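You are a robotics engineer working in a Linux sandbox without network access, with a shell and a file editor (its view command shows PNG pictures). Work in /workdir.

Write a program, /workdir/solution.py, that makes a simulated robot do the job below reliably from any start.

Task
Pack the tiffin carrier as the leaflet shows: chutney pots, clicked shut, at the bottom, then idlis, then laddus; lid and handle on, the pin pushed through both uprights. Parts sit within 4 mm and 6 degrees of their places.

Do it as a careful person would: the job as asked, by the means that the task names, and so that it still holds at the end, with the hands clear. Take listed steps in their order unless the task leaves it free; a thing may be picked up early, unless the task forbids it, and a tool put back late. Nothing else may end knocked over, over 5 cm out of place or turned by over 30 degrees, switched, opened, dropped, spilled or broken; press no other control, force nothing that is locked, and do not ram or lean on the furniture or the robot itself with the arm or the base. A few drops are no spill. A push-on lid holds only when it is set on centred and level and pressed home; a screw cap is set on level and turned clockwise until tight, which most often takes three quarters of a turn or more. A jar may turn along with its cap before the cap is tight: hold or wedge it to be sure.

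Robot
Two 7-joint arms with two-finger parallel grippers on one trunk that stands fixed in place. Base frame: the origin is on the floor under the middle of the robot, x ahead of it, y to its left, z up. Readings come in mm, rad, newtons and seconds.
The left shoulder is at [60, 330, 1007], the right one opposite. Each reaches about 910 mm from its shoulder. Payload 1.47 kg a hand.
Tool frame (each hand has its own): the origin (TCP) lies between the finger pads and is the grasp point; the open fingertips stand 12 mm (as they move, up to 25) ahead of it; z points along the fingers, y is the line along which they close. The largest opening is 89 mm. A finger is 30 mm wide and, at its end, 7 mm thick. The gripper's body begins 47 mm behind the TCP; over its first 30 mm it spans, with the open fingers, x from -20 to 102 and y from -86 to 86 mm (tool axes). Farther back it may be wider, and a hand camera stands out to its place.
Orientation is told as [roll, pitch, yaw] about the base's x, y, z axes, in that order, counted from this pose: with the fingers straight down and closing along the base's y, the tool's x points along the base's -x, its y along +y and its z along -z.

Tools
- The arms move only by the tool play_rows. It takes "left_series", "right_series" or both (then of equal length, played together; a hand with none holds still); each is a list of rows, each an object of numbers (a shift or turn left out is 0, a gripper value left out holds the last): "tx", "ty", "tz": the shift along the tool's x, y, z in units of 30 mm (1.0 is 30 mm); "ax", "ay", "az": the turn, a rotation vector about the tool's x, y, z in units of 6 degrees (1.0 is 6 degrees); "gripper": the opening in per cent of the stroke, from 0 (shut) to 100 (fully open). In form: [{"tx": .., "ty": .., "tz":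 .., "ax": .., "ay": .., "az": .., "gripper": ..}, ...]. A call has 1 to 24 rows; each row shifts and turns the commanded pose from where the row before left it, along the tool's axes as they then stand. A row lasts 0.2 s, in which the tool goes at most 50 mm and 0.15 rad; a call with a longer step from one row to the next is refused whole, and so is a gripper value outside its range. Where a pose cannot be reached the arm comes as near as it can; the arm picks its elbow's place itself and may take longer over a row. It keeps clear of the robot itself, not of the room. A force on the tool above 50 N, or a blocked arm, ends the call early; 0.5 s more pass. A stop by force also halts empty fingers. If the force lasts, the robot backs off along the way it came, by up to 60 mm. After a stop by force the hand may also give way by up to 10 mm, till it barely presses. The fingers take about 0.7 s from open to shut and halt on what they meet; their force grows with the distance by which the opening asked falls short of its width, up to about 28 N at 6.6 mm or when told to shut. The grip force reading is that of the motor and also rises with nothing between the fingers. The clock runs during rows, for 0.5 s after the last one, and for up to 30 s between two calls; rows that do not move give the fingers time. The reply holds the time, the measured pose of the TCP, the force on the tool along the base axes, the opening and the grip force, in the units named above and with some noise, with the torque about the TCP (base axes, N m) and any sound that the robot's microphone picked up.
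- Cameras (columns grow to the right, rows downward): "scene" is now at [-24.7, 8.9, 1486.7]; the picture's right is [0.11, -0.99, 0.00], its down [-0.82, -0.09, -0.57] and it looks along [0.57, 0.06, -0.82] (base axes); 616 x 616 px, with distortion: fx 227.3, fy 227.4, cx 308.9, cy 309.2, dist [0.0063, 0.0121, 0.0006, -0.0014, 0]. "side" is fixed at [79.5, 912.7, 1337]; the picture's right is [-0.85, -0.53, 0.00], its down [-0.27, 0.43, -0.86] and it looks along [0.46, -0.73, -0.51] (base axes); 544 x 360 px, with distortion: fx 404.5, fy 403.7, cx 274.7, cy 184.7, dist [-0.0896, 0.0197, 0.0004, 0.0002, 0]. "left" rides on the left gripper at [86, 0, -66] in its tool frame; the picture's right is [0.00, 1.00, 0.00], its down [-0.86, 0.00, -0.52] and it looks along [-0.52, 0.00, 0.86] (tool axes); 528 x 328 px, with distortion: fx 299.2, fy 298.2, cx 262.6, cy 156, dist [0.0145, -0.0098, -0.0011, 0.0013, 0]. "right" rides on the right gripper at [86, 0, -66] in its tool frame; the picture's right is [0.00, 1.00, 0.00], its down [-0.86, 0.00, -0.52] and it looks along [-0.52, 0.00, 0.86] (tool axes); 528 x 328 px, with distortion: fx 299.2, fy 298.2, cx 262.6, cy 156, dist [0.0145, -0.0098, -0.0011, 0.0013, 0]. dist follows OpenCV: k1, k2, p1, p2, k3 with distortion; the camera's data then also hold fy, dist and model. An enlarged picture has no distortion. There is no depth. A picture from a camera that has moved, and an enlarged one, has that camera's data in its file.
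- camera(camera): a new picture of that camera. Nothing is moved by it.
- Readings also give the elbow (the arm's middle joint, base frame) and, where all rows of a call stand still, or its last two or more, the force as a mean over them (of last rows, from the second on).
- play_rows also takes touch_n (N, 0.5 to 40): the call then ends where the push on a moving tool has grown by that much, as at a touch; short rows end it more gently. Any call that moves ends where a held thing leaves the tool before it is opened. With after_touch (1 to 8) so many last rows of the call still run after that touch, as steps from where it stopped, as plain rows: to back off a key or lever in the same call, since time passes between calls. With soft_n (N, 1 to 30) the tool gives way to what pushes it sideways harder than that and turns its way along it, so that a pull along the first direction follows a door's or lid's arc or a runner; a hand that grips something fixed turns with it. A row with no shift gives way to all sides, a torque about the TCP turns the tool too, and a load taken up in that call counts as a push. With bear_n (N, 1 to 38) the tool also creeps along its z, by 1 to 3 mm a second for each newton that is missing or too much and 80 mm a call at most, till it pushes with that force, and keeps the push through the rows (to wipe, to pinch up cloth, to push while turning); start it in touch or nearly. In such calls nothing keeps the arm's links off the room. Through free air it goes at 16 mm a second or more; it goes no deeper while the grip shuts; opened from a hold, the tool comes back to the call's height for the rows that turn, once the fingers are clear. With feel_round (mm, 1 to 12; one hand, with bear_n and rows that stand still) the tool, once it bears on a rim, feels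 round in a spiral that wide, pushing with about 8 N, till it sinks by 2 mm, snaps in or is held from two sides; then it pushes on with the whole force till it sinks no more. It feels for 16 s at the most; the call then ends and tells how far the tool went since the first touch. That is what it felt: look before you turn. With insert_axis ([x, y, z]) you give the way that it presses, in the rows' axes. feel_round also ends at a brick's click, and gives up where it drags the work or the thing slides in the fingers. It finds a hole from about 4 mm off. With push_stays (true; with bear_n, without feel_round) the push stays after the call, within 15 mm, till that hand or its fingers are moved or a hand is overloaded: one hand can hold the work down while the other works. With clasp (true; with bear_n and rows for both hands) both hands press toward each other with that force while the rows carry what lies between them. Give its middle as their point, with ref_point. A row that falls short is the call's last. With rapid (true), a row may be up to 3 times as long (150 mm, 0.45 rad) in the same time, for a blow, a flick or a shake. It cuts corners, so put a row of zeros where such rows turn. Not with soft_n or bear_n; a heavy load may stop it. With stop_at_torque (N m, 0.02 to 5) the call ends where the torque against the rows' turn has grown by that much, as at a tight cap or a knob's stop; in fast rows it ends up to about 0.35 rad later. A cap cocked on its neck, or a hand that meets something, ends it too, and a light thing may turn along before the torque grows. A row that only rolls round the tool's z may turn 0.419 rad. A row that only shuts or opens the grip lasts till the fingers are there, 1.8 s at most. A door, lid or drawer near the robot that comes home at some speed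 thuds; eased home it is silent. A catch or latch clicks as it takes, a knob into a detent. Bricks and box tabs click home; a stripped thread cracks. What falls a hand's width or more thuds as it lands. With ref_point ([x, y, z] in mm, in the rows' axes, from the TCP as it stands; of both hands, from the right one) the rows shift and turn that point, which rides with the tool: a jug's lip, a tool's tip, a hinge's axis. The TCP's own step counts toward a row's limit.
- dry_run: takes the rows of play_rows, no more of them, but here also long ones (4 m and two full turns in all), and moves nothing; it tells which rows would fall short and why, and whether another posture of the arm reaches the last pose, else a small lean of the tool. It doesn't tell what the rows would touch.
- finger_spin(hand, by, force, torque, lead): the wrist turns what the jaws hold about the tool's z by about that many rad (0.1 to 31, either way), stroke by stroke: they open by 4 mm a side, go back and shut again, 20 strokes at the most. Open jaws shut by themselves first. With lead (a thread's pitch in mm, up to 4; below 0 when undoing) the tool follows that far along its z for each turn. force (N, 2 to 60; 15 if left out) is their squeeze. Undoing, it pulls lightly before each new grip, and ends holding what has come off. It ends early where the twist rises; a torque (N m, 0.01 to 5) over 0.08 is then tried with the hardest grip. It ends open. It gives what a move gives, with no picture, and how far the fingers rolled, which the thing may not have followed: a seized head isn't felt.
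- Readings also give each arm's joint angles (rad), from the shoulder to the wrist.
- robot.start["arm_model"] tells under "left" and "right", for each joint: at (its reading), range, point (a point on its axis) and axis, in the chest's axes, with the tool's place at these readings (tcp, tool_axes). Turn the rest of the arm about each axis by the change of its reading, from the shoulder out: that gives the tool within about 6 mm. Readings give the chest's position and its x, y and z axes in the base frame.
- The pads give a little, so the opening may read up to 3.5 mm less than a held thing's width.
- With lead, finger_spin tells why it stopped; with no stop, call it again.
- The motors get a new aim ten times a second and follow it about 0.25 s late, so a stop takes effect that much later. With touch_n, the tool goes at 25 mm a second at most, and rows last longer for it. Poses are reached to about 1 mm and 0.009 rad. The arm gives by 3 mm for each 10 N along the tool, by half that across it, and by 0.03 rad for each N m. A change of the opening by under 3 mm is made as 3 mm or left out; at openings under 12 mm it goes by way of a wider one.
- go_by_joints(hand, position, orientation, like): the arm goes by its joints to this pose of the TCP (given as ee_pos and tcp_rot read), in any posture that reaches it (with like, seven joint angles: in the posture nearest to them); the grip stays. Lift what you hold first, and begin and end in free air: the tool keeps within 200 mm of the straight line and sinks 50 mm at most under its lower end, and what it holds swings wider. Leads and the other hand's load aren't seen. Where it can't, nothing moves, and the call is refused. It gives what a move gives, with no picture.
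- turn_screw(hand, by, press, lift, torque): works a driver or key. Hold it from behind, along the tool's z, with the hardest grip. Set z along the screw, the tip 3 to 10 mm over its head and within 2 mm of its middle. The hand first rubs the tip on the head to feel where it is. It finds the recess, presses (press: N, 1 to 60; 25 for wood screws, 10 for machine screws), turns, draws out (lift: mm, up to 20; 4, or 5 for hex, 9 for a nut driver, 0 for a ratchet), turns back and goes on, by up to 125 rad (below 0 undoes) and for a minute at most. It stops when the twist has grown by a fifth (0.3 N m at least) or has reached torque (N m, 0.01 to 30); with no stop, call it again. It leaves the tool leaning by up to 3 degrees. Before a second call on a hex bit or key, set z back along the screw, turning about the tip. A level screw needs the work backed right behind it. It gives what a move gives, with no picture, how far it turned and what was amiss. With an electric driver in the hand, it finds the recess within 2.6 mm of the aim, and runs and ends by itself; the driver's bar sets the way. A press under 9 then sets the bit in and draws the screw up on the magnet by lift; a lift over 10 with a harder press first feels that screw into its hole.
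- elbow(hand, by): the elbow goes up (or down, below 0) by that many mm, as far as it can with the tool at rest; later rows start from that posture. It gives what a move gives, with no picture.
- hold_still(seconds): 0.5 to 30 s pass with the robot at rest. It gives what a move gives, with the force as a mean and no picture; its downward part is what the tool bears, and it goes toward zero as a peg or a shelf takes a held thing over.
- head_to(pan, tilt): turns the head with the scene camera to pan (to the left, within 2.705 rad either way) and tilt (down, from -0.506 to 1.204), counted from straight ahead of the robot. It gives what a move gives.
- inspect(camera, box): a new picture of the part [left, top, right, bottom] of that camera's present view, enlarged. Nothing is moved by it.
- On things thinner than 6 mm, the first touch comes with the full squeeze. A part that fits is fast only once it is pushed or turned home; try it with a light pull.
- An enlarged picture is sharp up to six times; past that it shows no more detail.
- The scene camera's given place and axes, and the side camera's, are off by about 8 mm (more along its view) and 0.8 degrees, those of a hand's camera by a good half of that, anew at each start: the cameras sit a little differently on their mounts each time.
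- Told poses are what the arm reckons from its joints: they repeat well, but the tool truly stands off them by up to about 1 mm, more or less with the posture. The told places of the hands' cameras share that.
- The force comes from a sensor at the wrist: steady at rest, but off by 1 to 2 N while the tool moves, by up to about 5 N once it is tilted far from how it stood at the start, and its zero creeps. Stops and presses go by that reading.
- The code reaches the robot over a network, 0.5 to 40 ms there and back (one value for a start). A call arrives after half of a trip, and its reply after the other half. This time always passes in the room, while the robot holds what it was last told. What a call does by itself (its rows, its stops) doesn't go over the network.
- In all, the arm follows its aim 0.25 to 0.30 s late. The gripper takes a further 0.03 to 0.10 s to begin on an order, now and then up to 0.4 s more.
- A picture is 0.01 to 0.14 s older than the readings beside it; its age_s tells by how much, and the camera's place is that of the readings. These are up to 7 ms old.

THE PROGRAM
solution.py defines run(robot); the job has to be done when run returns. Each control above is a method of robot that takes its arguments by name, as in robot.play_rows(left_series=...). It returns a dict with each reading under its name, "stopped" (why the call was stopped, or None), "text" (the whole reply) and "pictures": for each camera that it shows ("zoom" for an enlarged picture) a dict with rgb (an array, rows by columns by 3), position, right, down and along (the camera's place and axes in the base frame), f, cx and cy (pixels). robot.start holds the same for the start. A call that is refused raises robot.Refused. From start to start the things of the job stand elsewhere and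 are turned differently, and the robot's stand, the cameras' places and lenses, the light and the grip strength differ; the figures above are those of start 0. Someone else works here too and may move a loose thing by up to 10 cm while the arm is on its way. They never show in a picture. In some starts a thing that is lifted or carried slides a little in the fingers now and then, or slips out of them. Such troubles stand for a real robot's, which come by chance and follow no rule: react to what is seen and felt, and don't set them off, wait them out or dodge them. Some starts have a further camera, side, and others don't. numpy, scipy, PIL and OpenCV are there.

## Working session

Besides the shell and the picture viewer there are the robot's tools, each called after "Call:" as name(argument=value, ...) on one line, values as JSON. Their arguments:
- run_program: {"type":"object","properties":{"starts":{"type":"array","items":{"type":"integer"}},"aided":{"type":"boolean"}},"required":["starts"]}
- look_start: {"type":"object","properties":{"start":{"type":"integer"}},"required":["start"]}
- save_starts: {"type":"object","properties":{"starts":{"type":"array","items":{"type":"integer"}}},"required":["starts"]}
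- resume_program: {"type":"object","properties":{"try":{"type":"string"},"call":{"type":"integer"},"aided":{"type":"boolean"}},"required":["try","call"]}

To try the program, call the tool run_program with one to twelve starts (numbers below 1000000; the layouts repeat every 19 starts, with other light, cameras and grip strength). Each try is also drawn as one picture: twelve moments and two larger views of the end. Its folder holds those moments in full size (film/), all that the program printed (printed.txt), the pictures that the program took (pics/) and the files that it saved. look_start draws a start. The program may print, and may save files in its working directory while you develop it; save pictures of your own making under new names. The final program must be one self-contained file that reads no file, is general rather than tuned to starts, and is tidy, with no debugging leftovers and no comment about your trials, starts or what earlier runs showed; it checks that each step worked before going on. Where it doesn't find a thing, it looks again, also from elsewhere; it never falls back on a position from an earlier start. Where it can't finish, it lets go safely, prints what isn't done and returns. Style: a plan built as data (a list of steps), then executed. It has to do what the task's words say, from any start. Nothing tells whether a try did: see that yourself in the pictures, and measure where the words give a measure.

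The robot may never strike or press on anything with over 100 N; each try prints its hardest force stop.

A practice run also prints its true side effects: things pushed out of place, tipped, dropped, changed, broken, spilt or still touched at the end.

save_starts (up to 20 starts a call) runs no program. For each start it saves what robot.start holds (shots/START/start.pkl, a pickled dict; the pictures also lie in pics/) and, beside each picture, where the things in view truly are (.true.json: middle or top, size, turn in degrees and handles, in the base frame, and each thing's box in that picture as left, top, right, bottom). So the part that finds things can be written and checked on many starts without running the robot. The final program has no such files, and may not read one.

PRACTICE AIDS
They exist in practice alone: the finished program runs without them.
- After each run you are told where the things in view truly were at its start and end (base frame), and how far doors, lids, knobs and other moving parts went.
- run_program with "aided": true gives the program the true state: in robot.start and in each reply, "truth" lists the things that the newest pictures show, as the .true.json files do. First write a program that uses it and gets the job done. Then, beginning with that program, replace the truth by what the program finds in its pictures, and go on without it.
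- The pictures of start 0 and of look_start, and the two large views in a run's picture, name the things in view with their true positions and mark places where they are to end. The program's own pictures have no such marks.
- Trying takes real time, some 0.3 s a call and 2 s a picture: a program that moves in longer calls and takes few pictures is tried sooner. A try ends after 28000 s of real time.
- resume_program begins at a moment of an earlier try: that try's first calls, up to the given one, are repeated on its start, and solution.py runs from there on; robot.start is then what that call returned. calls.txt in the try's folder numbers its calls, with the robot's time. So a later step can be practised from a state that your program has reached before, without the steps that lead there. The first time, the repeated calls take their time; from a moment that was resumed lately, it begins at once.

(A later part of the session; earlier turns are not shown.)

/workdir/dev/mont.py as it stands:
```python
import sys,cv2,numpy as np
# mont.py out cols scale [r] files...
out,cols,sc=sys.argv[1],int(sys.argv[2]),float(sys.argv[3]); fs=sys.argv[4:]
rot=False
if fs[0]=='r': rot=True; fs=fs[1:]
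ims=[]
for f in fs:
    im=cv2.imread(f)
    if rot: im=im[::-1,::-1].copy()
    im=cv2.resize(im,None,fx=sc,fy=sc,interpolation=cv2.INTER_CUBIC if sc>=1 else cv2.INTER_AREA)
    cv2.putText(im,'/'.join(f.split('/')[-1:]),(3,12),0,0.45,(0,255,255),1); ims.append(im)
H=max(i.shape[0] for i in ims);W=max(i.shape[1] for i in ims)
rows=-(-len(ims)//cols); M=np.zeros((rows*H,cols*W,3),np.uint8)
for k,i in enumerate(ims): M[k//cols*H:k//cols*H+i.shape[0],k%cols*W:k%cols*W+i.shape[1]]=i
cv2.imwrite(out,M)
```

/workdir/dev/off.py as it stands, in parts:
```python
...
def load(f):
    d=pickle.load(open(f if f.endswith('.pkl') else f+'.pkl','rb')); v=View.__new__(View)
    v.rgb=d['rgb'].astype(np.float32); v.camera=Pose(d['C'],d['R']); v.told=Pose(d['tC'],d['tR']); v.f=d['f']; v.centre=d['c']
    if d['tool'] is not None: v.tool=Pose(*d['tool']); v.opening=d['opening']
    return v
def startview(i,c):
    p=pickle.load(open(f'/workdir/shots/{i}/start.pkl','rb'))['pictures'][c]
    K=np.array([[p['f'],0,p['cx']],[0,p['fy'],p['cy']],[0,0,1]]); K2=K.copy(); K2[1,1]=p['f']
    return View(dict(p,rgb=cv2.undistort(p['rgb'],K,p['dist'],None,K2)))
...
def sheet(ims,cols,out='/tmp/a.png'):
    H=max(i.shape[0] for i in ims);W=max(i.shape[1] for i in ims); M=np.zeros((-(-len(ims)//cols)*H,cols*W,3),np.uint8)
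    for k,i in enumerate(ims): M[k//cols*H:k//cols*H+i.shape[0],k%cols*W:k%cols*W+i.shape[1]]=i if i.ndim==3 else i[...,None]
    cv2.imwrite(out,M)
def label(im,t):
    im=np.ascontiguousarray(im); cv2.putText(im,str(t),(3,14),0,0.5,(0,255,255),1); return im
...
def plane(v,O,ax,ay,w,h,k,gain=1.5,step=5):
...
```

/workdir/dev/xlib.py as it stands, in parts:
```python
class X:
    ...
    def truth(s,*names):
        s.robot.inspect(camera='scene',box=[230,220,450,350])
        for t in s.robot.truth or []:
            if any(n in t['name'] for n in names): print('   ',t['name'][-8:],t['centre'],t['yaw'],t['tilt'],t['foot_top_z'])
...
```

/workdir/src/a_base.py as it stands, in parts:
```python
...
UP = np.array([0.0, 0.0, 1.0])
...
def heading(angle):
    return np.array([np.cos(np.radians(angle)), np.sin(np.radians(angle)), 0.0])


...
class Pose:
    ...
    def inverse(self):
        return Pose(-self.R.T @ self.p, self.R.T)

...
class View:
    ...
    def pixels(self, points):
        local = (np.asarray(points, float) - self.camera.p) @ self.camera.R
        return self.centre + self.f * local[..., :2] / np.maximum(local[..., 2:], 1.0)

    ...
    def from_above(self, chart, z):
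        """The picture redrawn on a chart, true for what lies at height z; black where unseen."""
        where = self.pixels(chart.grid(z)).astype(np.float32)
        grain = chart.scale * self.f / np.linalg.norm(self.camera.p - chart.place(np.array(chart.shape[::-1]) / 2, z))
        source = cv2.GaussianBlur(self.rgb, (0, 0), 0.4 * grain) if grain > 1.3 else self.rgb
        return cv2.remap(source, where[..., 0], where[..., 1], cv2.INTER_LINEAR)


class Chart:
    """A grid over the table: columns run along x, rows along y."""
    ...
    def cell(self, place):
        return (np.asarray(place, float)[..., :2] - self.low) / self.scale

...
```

View /tmp/a.png

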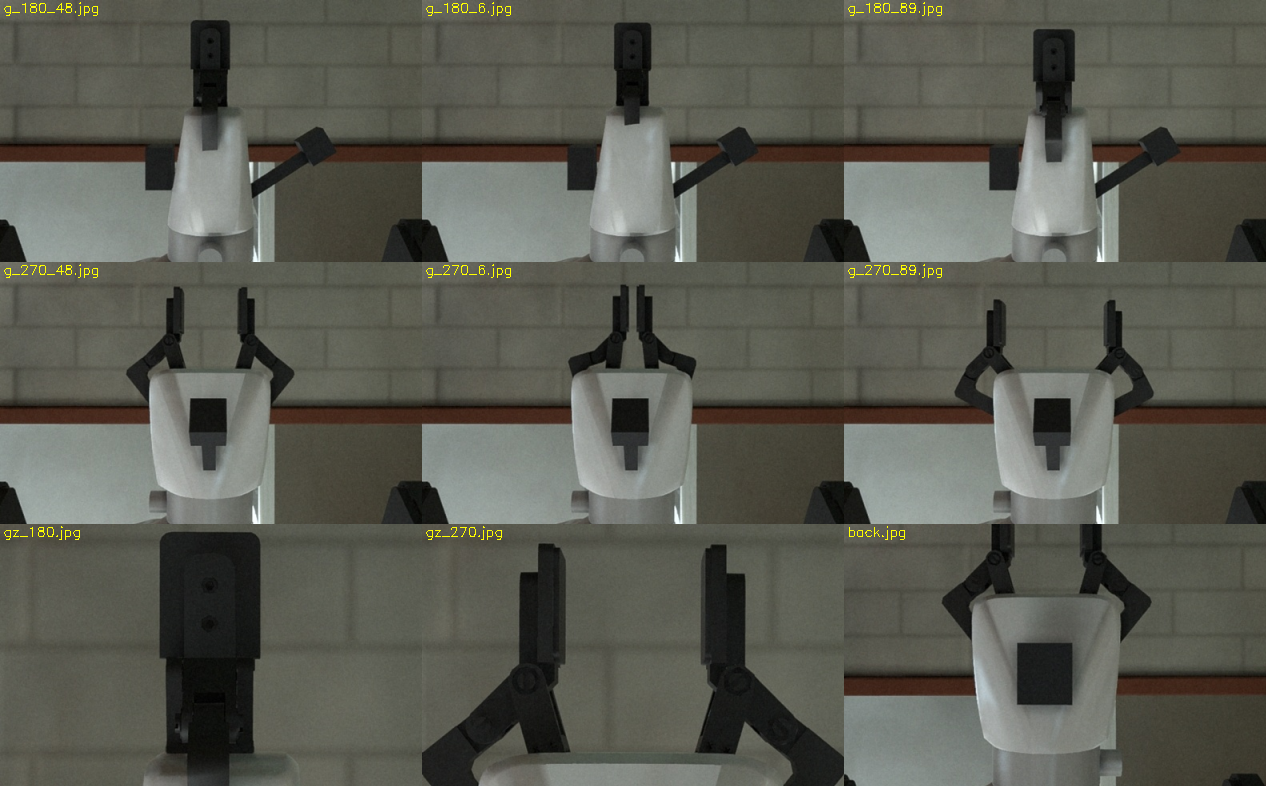

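```bash
cd /workdir; cat dev/x6.py | cut -c1-260 | tail -14; cat > /tmp/t.py <<'E'
exec(open('/workdir/dev/off.py').read())
import pickle
d=pickle.load(open('runs/009_start0/g_180_48.pkl','rb')); print(d.keys(), d.get('tool'))
E
python3 /tmp/t.py
```

```text
        a.go(g); a.tuck(); rep(a,g); dump(name,E.by_hand(a,ball(T,r)))
    shot(R,'han1',[455,-383,760],72,300,262,20)
    shot(R,'han2',[455,-383,770],50,260,262,-20)
    shot(R,'han3',[455,-383,760],72,300,172,5)
    R.go(tool_pose([450,-150,1000],270)); R.tuck()
    L.go(viewpoint([450,-150,1050],380,270,-59)); L.tuck(); rep(L,L.aim)
    for yaw in (270,180):
        R.go(tool_pose([450,-150,1000],yaw))
        for w in (89,48,6):
            R.grip(w); v=E.by_hand(L,ball([450,-150,1070],115)); v.tool=R.pose; dump(f'g_{yaw}_{w}',v)
            if w==48: v=E.by_hand(L,ball([450,-150,1015],45)); v.tool=R.pose; dump(f'gz_{yaw}',v)
    g=tool_pose([450,-300,1050],120,10); R.go(g); rep(R,g)
    for k in range(4):
        g=g.shifted([7,-5,-3]); R.go(g); rep(R,g); n=rd['t']; R.settle(g); rep(R,g); print(rd['t']-n)
dict_keys(['rgb', 'C', 'R', 'tC', 'tR', 'f', 'c', 'tool', 'opening']) (array([ 448.8, -150.6,  998.7]), array([[ 1.,  0., -0.],
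       [ 0., -1., -0.],
       [-0.,  0., -1.]]))
```

```bash
cd /workdir; cat > /tmp/t.py <<'E'
exec(open('/workdir/dev/off.py').read())
v=load('runs/009_start0/g_180_48'); T=v.tool; print(T.inverse()(v.camera.p))
a=plane(v,T([0,-35,0]),T.R[:,0],-T.R[:,2],(-70,70),(-30,170),4,1.6,10)
v=load('runs/009_start0/gz_180'); T=v.tool
b=plane(v,T([0,-35,0]),T.R[:,0],-T.R[:,2],(-40,40),(-30,70),8,2,5)
v=load('runs/009_start0/g_270_48'); T=v.tool; print(T.inverse()(v.camera.p))
c=plane(v,T([20,0,0]),T.R[:,1],-T.R[:,2],(-75,75),(-30,170),4,1.6,10)
sheet([a,b,c],3)
ims=[]
for n in ('han1','han3'):
    v=load('runs/009_start0/'+n); ims.append(plane(v,[455,-383,743],heading(-8),heading(82),(-80,80),(-25,25),8,1.8,5))
v=load('runs/009_start0/han2'); ims.append(plane(v,[455,-383,740],heading(-8),-UP,(-80,80),(-65,10),8,1.8,5))
sheet(ims,1,'/tmp/b.png')
E
python3 /tmp/t.py
```

```text
[   5.3 -378.5  -45. ]
[378.2   5.2 -44.2]
```

View /tmp/a.png

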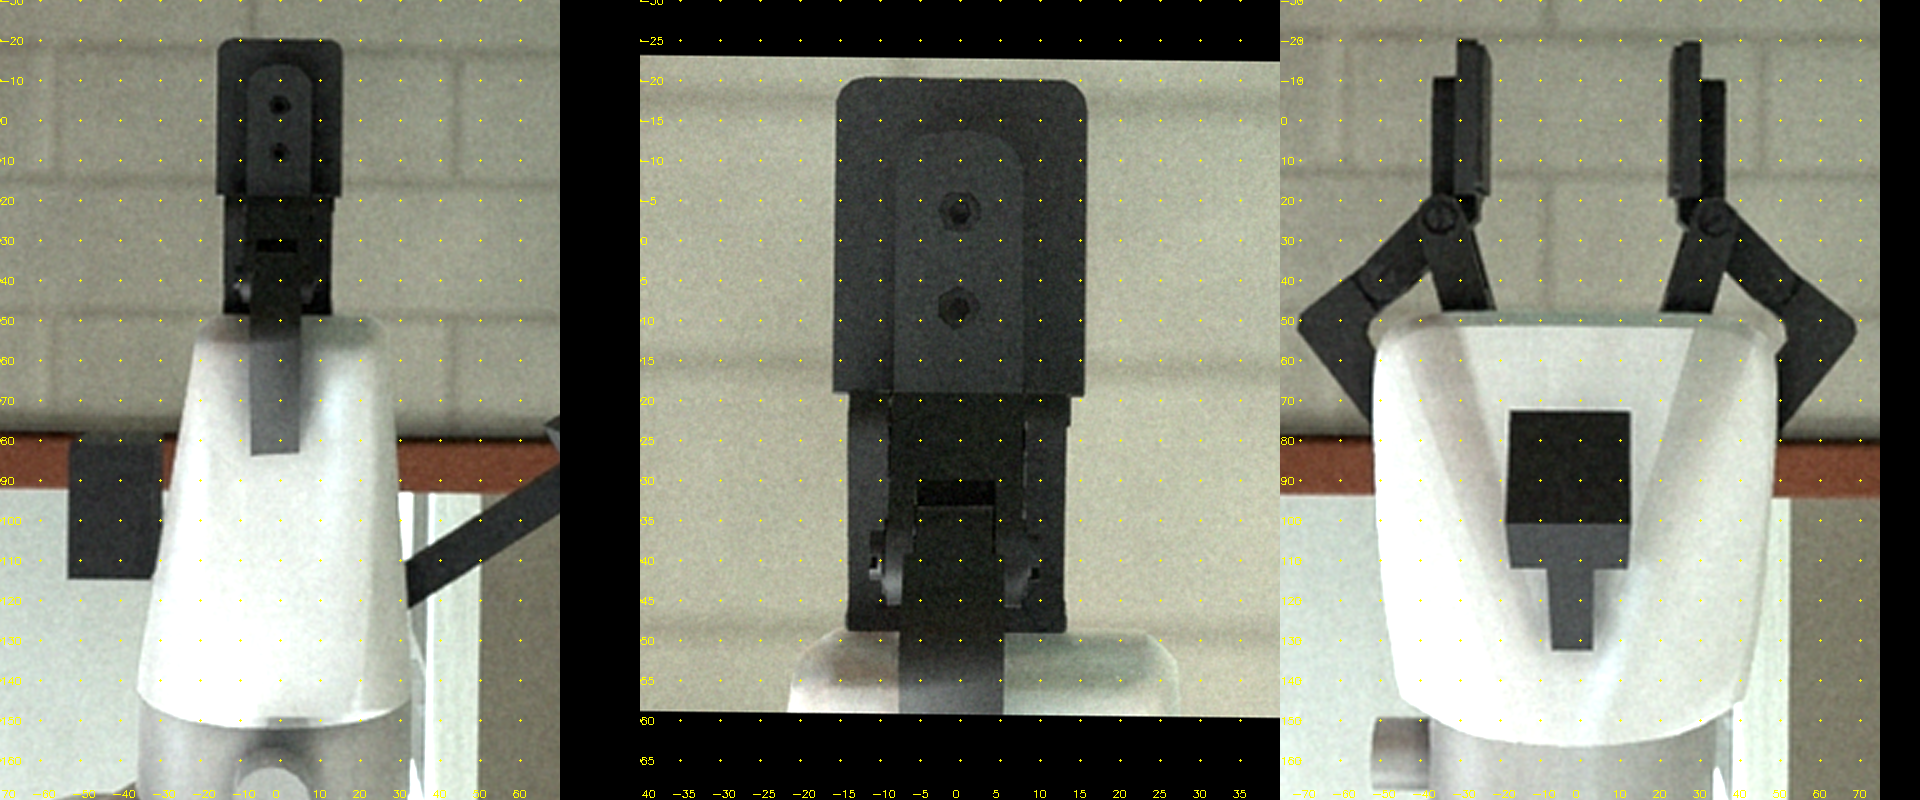

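View /tmp/b.png

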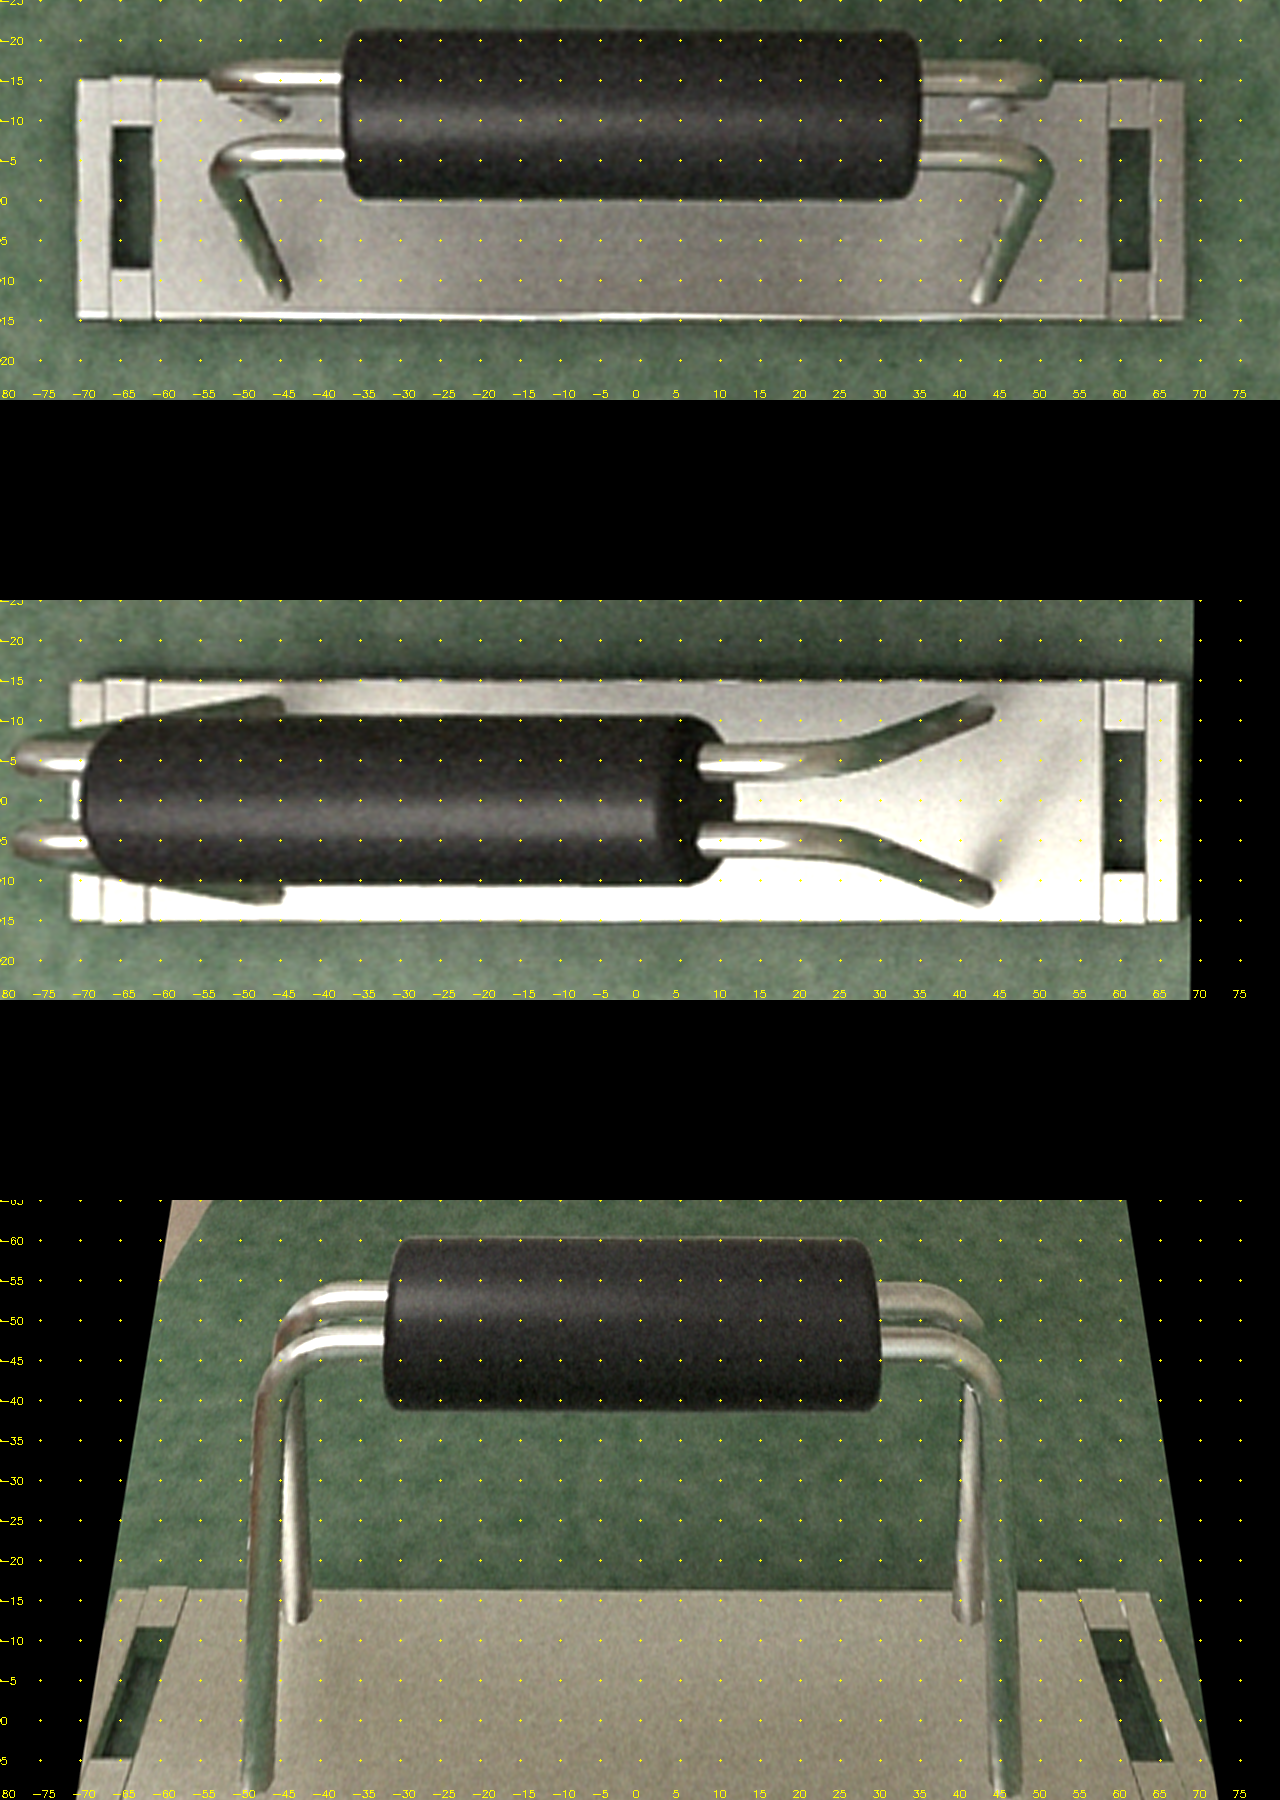

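```bash
cd /workdir; ls runs/008_start0 | grep jpg | tr '\n' ' '; cd runs; python3 ../dev/mont.py /tmp/a.png 3 1.0 008_start0/pin*.jpg 008_start0/*up*.jpg 008_start0/fr*.jpg 013_start20/pin.jpg 013_start23/pin.jpg 013_start27/pin.jpg
```

```text
cal_left_1.jpg cal_left_2.jpg cal_left_3.jpg cal_left_4.jpg cal_left_5.jpg cal_left_6.jpg cal_right_1.jpg cal_right_2.jpg cal_right_3.jpg cal_right_4.jpg cal_right_5.jpg cal_right_6.jpg fr1.jpg fr2.jpg fr3.jpg fr4.jpg fr5.jpg lid1.jpg lid2.jpg pin1.jpg pot1.jpg pot2.jpg tin1.jpg tin2.jpg tin3.jpg [ WARN:0@0.036] global loadsave.cpp:275 findDecoder imread_('008_start0/*up*.jpg'): can't open/read file: check file path/integrity
Traceback (most recent call last):
  File "/workdir/runs/../dev/mont.py", line 10, in <module>
    im=cv2.resize(im,None,fx=sc,fy=sc,interpolation=cv2.INTER_CUBIC if sc>=1 else cv2.INTER_AREA)
cv2.error: OpenCV(4.12.0) /io/opencv/modules/imgproc/src/resize.cpp:4208: error: (-215:Assertion failed) !ssize.empty() in function 'resize'
```

View /tmp/a.png

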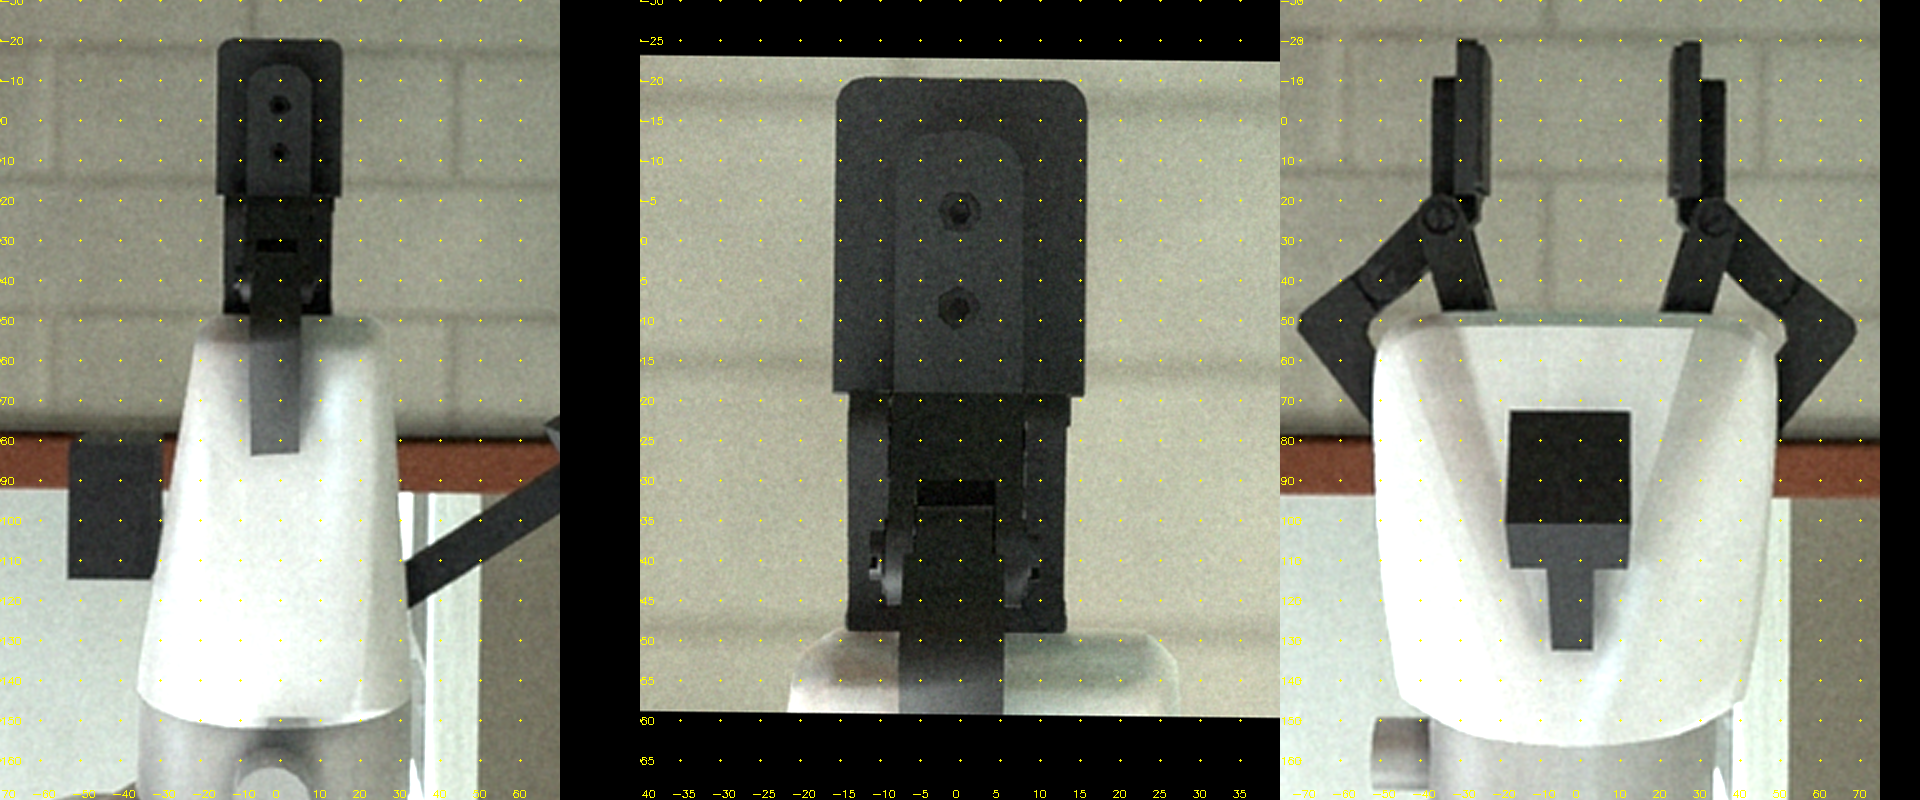

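```bash
cd /workdir/runs; python3 ../dev/mont.py /tmp/a.png 3 0.9 008_start0/pin*.jpg 008_start0/fr*.jpg 013_start20/pin.jpg 013_start23/pin.jpg 013_start27/pin.jpg
```

```text
(no output)
```

View /tmp/a.png

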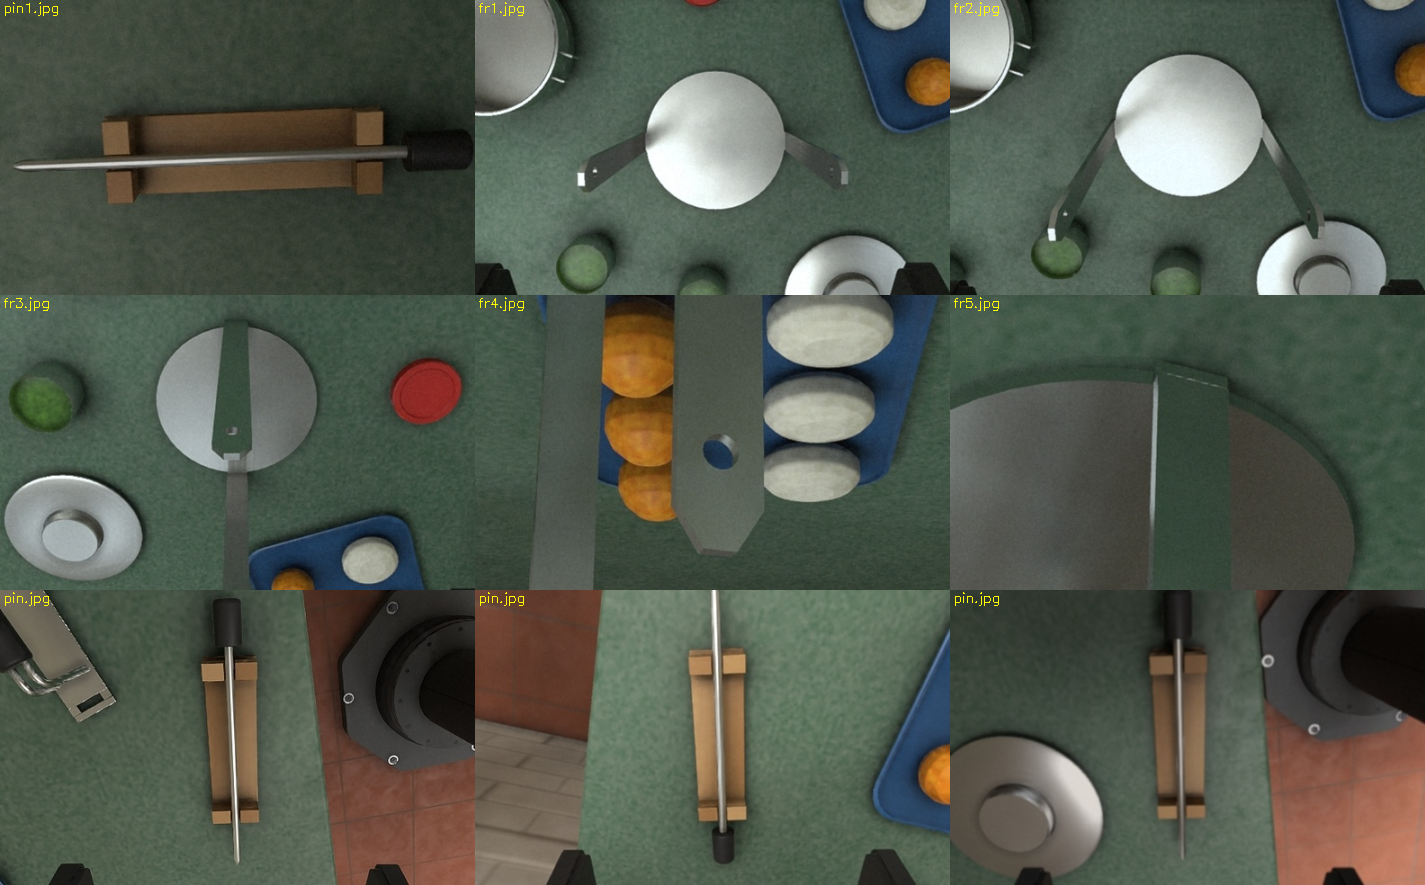

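```bash
cd /workdir/runs; python3 ../dev/mont.py /tmp/a.png 3 1.0 013_start{20,23,25}/fin_left.jpg 013_start{27,30,32}/fin_right.jpg; python3 ../dev/mont.py /tmp/b.png 3 0.9 013_start{20,35}/head{0,1,2}.jpg; python3 -c "
import pickle
d=pickle.load(open('013_start20/truth.pkl','rb')); print(type(d), d if not isinstance(d,list) else d[:2])" | cut -c1-900; cat ../dev/x9.py | cut -c1-240
```

```text
<class 'list'> [{'name': 'tiffin carrier frame', 'centre': [677.0, 117.0, 830.0], 'size': [127.0, 120.0, 180.0], 'yaw': 176.0, 'tilt': 0, 'foot_top_z': [740.0, 920.0]}, {'name': 'tiffin tin', 'centre': [738.0, 301.0, 764.0], 'size': [134.0, 118.0, 48.0], 'yaw': 12.0, 'tilt': 0, 'foot_top_z': [740.0, 788.0]}]
def run(robot):
    x=X(robot); L,R,E=x.L,x.R,x.E; robot=x.robot; rng=np.random.default_rng(int(abs(L.pose.p[0]*10)))
    for a in (R,L):
        if abs(a.pose.p[1])>450: a.grip(30); a.go(Pose([*a.aim.p[:2],1200],a.aim.R))
        a.go(tool_pose([380,np.sign(a.shoulder[1])*340,1200],120 if a.twist(a.pose)<0 else 240),opening=60); a.tuck()
    r=robot.head_to(pan=0.1,tilt=0.95); where=View(r['pictures']['scene']).camera if 'scene' in r['pictures'] else E.take('scene').camera
    things={}
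    for k,(y0,y1) in enumerate(((-640,-160),(-220,300),(240,740))):
        P=np.array([[a,b,740] for a in (220,880) for b in (y0,y1)]); v=E.frame_on('scene',where,P); dump(f'head{k}',v)
        for t in robot.truth: things[tuple(t['centre'])]=t
    things=list(things.values()); pickle.dump(things,open('truth.pkl','wb'))
    tx=min(530,np.mean([t["centre"][0] for t in things])-60)
    for a,T in ((L,[tx,300,740]),(R,[tx,-170,740])):
        vs=[]; order=[(60,0,380),(60,20,370),(180,20,370),(180,0,390),(300,20,370),(300,0,380)]
        for yaw,lean,d in order if a.twist(a.pose)<0 else order[::-1]:
            a.go(viewpoint(T,d,yaw,lean)); a.tuck(); vs.append(E.take(a.side,[44,0,484,273])); dump(f'cal_{a.side}_{len(vs)}',vs[-1])
            if len(vs)==3:
                robot.hold_still(seconds=0.5); dump(f'again_{a.side}',E.take(a.side,[44,0,484,273]))
            if len(vs)==4: x.pic(a,f'fin_{a.side}',[114,140,414,328])
        m,z=calibrate(vs,T); E.mounting[a.side]=m; print('CAL',m.p,Rotation.from_matrix(m.R).as_rotvec(degrees=True).round(2).tolist(),round(z,1))
        a.grip(80)
        for name,r in ((('tin',80),('pot',60),('frame',0)) if a is L else (('idli',70),('lid',80),('handle',95),('pin',115))):
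            t=[t for t in things if name in t['name'].split()]; t=min(t,key=lambda t:apart(t['centre'],a.shoulder)); c=np.array(t['centre'])
            for _ in range(50):
                yaw=rng.uniform(70,290)
                if name=='handle': yaw=t['yaw']+180*rng.integers(2)
                if name=='pin': yaw=t['yaw']+90+180*rng.integers(2)
                if name=='frame': yaw=t['yaw']+90+180*rng.integers(2)
                g=viewpoint(c,290,yaw,22) if name=='frame' else tool_pose([*c[:2],c[2]+150],yaw,rng.uniform(0,10))
                fr=[t for t in things if 'frame' in t['name']][0]['centre']
                if apart(g.p,fr)<200: g.p[2]=max(g.p[2],960)
                if a.slack(g)>10 and min(g.p[1],g([110,0,0])[1]+60)>-380: break
            else: continue
            x.over(a,g,h=max(960,g.p[2])); a.go(g)
            dump(name,E.by_hand(a,ball(c,r or 100)))
        a.go(a.aim.raised(max(0,960-a.aim.p[2]))); a.go(Pose([380,np.sign(a.shoulder[1])*340,1200],tool_pose([0,0,0],np.clip(a.twist(a.pose),-120,120)+180).R))
```

View /tmp/a.png

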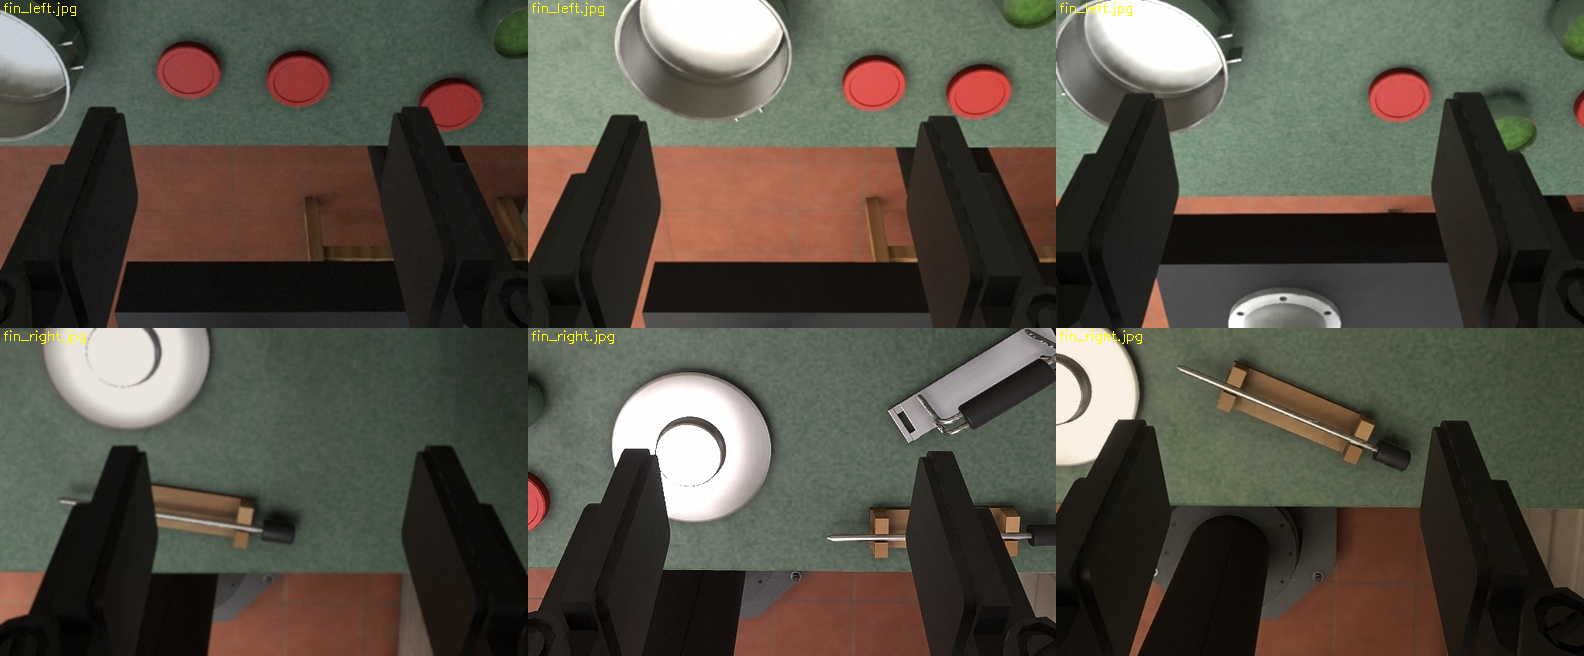

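View /tmp/b.png

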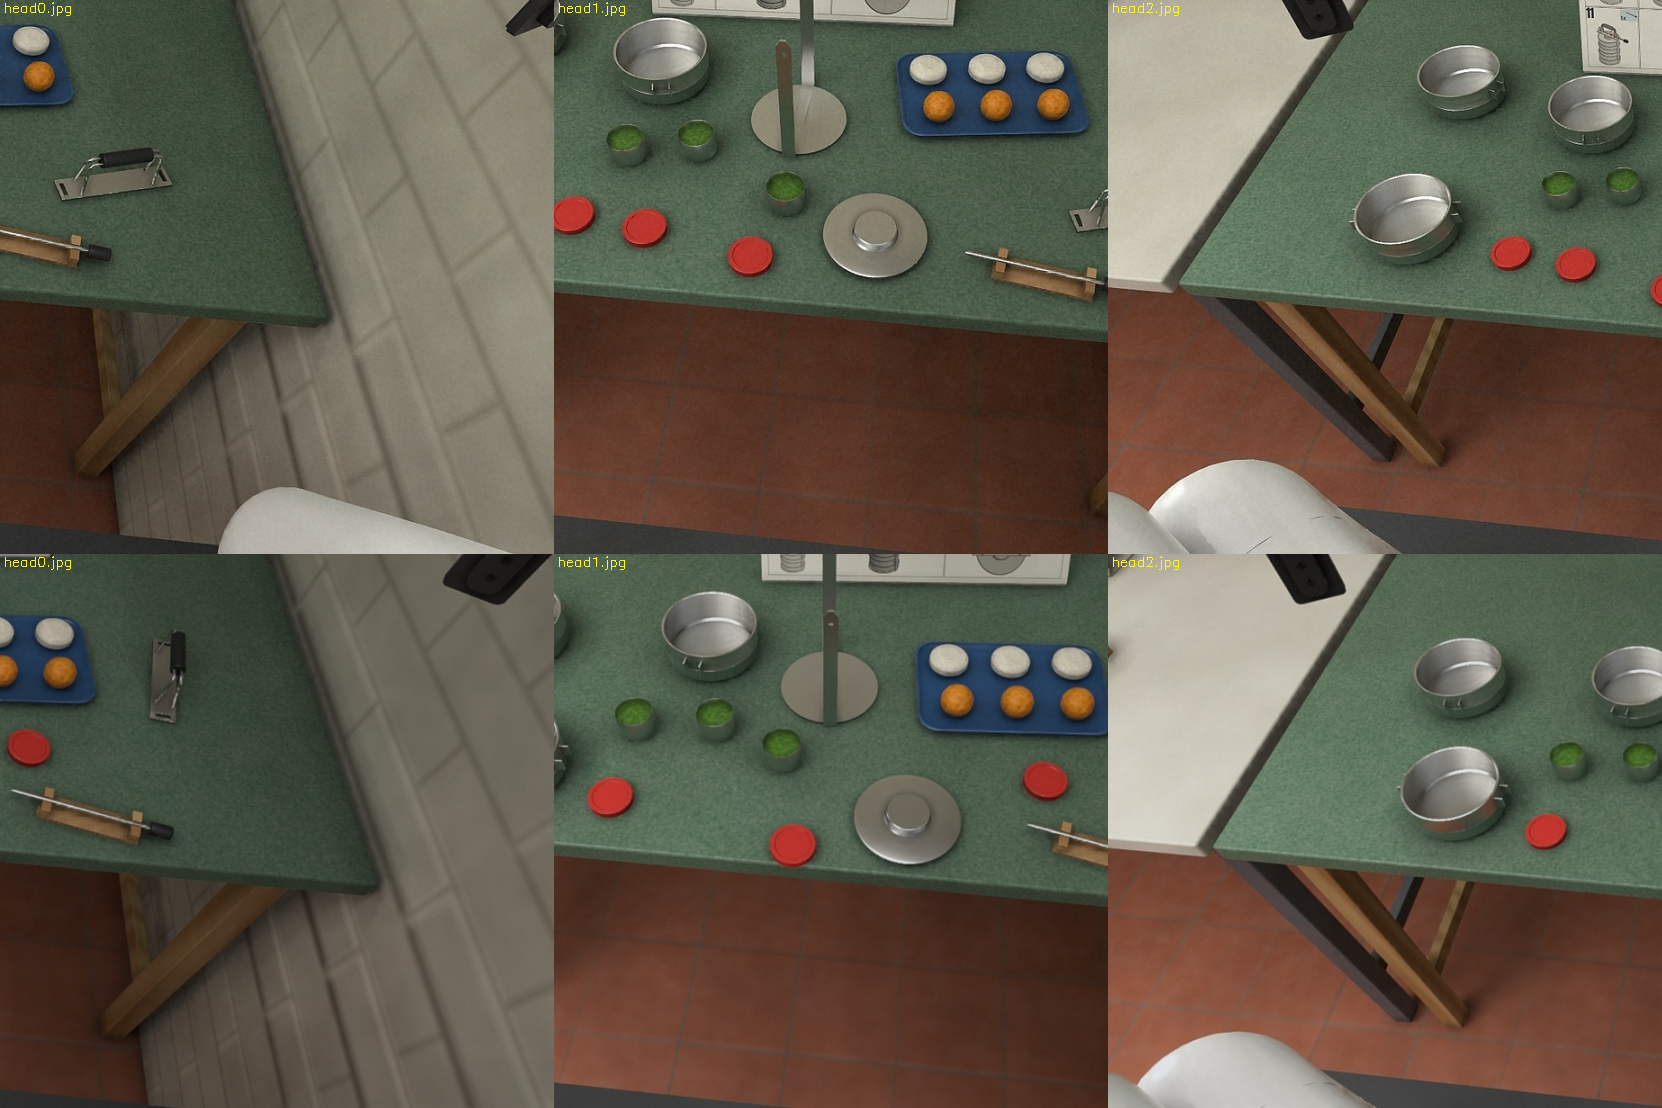

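```bash
cd /workdir; cat > /tmp/t.py <<'E'
exec(open('/workdir/dev/off.py').read())
import os
np.set_printoptions(precision=2)
def uv(rgb):
    L=np.log(cv2.GaussianBlur(rgb,(0,0),1.5)+4); return np.dstack([L[...,0]-L[...,1],L[...,2]-L[...,1],L[...,1]])
def mode(v):
    c=uv(v.rgb).reshape(-1,3); c=c[(c[:,0]<-0.03)&(c[:,1]>-0.6)&(c[:,1]<0.15)&(c[:,2]>3.3)]
    H=cv2.GaussianBlur(np.histogram2d(c[:,0],c[:,1],100,[[-.8,.2]]*2)[0],(0,0),2); i,j=np.unravel_index(H.argmax(),H.shape); m=np.array([i,j])*.01-.795
    s=c[np.linalg.norm(c[:,:2]-m,axis=1)<.1]; return np.r_[m,np.median(s[:,2])]
D=sorted(glob.glob('runs/013_*'))+['runs/012_start22']
st={}
for d in D:
    for cam,names in (('h',['head0','head1','head2']),('l',['cal_left_1','cal_left_3','cal_left_5','tin','pot','frame']),('r',['cal_right_1','cal_right_3','lid','handle','pin'])):
        ms=np.array([mode(load(d+'/'+n)) for n in names if os.path.exists(d+'/'+n+'.pkl')])
        if len(ms): print(d[-2:],cam,np.median(ms,0),np.ptp(ms,axis=0),end=' | ')
        if cam=='h' or not len(ms): continue
        m=np.median(ms,0); T=pickle.load(open(d+'/truth.pkl','rb'))
        for n in names:
            if not os.path.exists(d+'/'+n+'.pkl'): continue
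            v=load(d+'/'+n); c=uv(v.rgb)
            for t in T:
                k=t['name'].split()[-1]; P=np.array(t['centre']); P[2]={'pot':767,'handle':790,'frame':744,'tin':744,'lid':759}.get(k,P[2])
                q=v.pixels(P).astype(int)
                if 10<q[0]<518 and 10<q[1]<230: st.setdefault(k,[]).append(np.median(c[q[1]-4:q[1]+5,q[0]-4:q[0]+5].reshape(-1,3),0)-m)
            f=c.reshape(-1,3)-m
            for k,sel in (('red',(f[:,0]>1.25)&(f[:,1]>-0.2)),('blue',f[:,1]>0.35)):
                if sel.sum()>500: st.setdefault(k,[]).append(np.median(f[sel],0))
    print()
for k,a in st.items(): print(k,len(a),*np.percentile(a,[3,50,97],axis=0))
E
python3 /tmp/t.py
```

```text
20 h [-0.2  -0.22  4.57] [0.   0.02 0.27] | 20 l [-0.21 -0.16  4.44] [0.03 0.03 0.16] | 20 r [-0.17 -0.2   4.5 ] [0.03 0.02 0.11] | 
23 h [-0.19 -0.22  4.7 ] [0.   0.01 0.31] | 23 l [-0.15 -0.19  4.8 ] [0.04 0.03 0.26] | 23 r [-0.18 -0.2   4.63] [0.05 0.05 0.26] | 
25 h [-0.14 -0.24  4.52] [0.01 0.01 0.25] | 25 l [-0.16 -0.16  4.78] [0.03 0.03 0.22] | 25 r [-0.17 -0.21  4.52] [0.04 0.04 0.24] | 
27 h [-0.21 -0.16  4.67] [0.01 0.02 0.51] | 27 l [-0.18 -0.14  4.7 ] [0.02 0.02 0.46] | 27 r [-0.15 -0.16  4.39] [0.05 0.04 0.18] | 
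30 h [-0.18 -0.18  4.69] [0.01 0.02 0.31] | 30 l [-0.17 -0.16  4.77] [0.02 0.02 0.09] | 30 r [-0.11 -0.15  4.67] [0.04 0.05 0.26] | 
32 h [-0.22 -0.22  4.56] [0.01 0.01 0.31] | 32 l [-0.16 -0.22  4.72] [0.03 0.02 0.16] | 32 r [-0.12 -0.27  4.5 ] [0.07 0.06 0.17] | 
34 h [-0.22 -0.2   4.63] [0.01 0.01 0.29] | 34 l [-0.1  -0.19  4.68] [0.06 0.05 0.29] | 34 r [-0.11 -0.21  4.61] [0.04 0.04 0.38] | 
35 h [-0.2  -0.21  4.59] [0.   0.01 0.37] | 35 l [-0.09 -0.23  4.68] [0.02 0.03 0.11] | 
36 h [-0.15 -0.24  4.63] [0.   0.01 0.23] | 36 l [-0.19 -0.19  4.6 ] [0.03 0.03 0.1 ] | 36 r [-0.2  -0.18  4.63] [0.03 0.03 0.2 ] | 
22 h [-0.2  -0.22  4.72] [0.01 0.02 0.33] | 22 l [-0.15 -0.2   4.67] [0.05 0.04 0.2 ] | 22 r [-0.14 -0.22  4.47] [0.04 0.05 0.26] | 
frame 18 [ 0.01 -0.14 -0.36] [0.19 0.12 0.36] [0.22 0.19 0.98]
pot 62 [-0.22 -0.74 -0.09] [-0.17 -0.51  0.03] [-0.   -0.13  0.37]
red 23 [ 1.26  0.02 -0.86] [ 1.29  0.1  -0.56] [ 1.34  0.12 -0.46]
tin 42 [0.1  0.05 0.08] [0.18 0.14 0.71] [0.21 0.2  0.89]
blue 36 [-0.32  0.4  -0.66] [-0.23  0.51 -0.43] [-0.01  0.55 -0.09]
handle 14 [ 0.17  0.11 -1.13] [ 0.18  0.15 -0.7 ] [ 0.2   0.17 -0.25]
pin 18 [ 0.16 -0.2  -0.14] [0.23 0.05 0.27] [0.42 0.11 0.52]
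lid 18 [0.15 0.11 0.25] [0.17 0.14 0.48] [0.2  0.2  1.05]
laddu 39 [ 0.59 -1.04 -0.13] [ 0.63 -0.86  0.19] [ 0.7  -0.66  0.31]
idli 15 [0.18 0.06 0.47] [0.2  0.07 0.69] [0.21 0.09 0.75]
```

```bash
cd /workdir; cat > /tmp/t.py <<'E'
exec(open('/workdir/dev/off.py').read())
ims=[]
for i in (0,1,2,5,8,11,13,17):
    v=startview(i,'scene'); ch=Chart([200,-700],[1150,800],3.0); im=v.from_above(ch,740)[:,:,::-1].astype(np.uint8).copy()
    for x in range(200,1150,100):
        for y in range(-700,800,100): cv2.circle(im,tuple(ch.cell([x,y]).astype(int)),1,(0,255,255),-1)
    ims.append(label(im.transpose(1,0,2)[::-1,::-1],i))
sheet(ims,3)
ims=[]
for i in range(19):
    try: v=startview(i,'side')
    except KeyError: continue
    ims.append(label(v.rgb[:,:,::-1].astype(np.uint8),i))
sheet(ims[:4],2,'/tmp/b.png')
E
python3 /tmp/t.py; cd runs;  python3 ../dev/mont.py /tmp/c.png 3 1.0 013_start{20,23,25}/idli.jpg 013_start{27,30,32}/tin.jpg 013_start{27,30,32}/frame.jpg
```

```text
[ WARN:0@0.014] global loadsave.cpp:275 findDecoder imread_('013_start20/idli.jpg'): can't open/read file: check file path/integrity
Traceback (most recent call last):
  File "/workdir/runs/../dev/mont.py", line 10, in <module>
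    im=cv2.resize(im,None,fx=sc,fy=sc,interpolation=cv2.INTER_CUBIC if sc>=1 else cv2.INTER_AREA)
cv2.error: OpenCV(4.12.0) /io/opencv/modules/imgproc/src/resize.cpp:4208: error: (-215:Assertion failed) !ssize.empty() in function 'resize'
```

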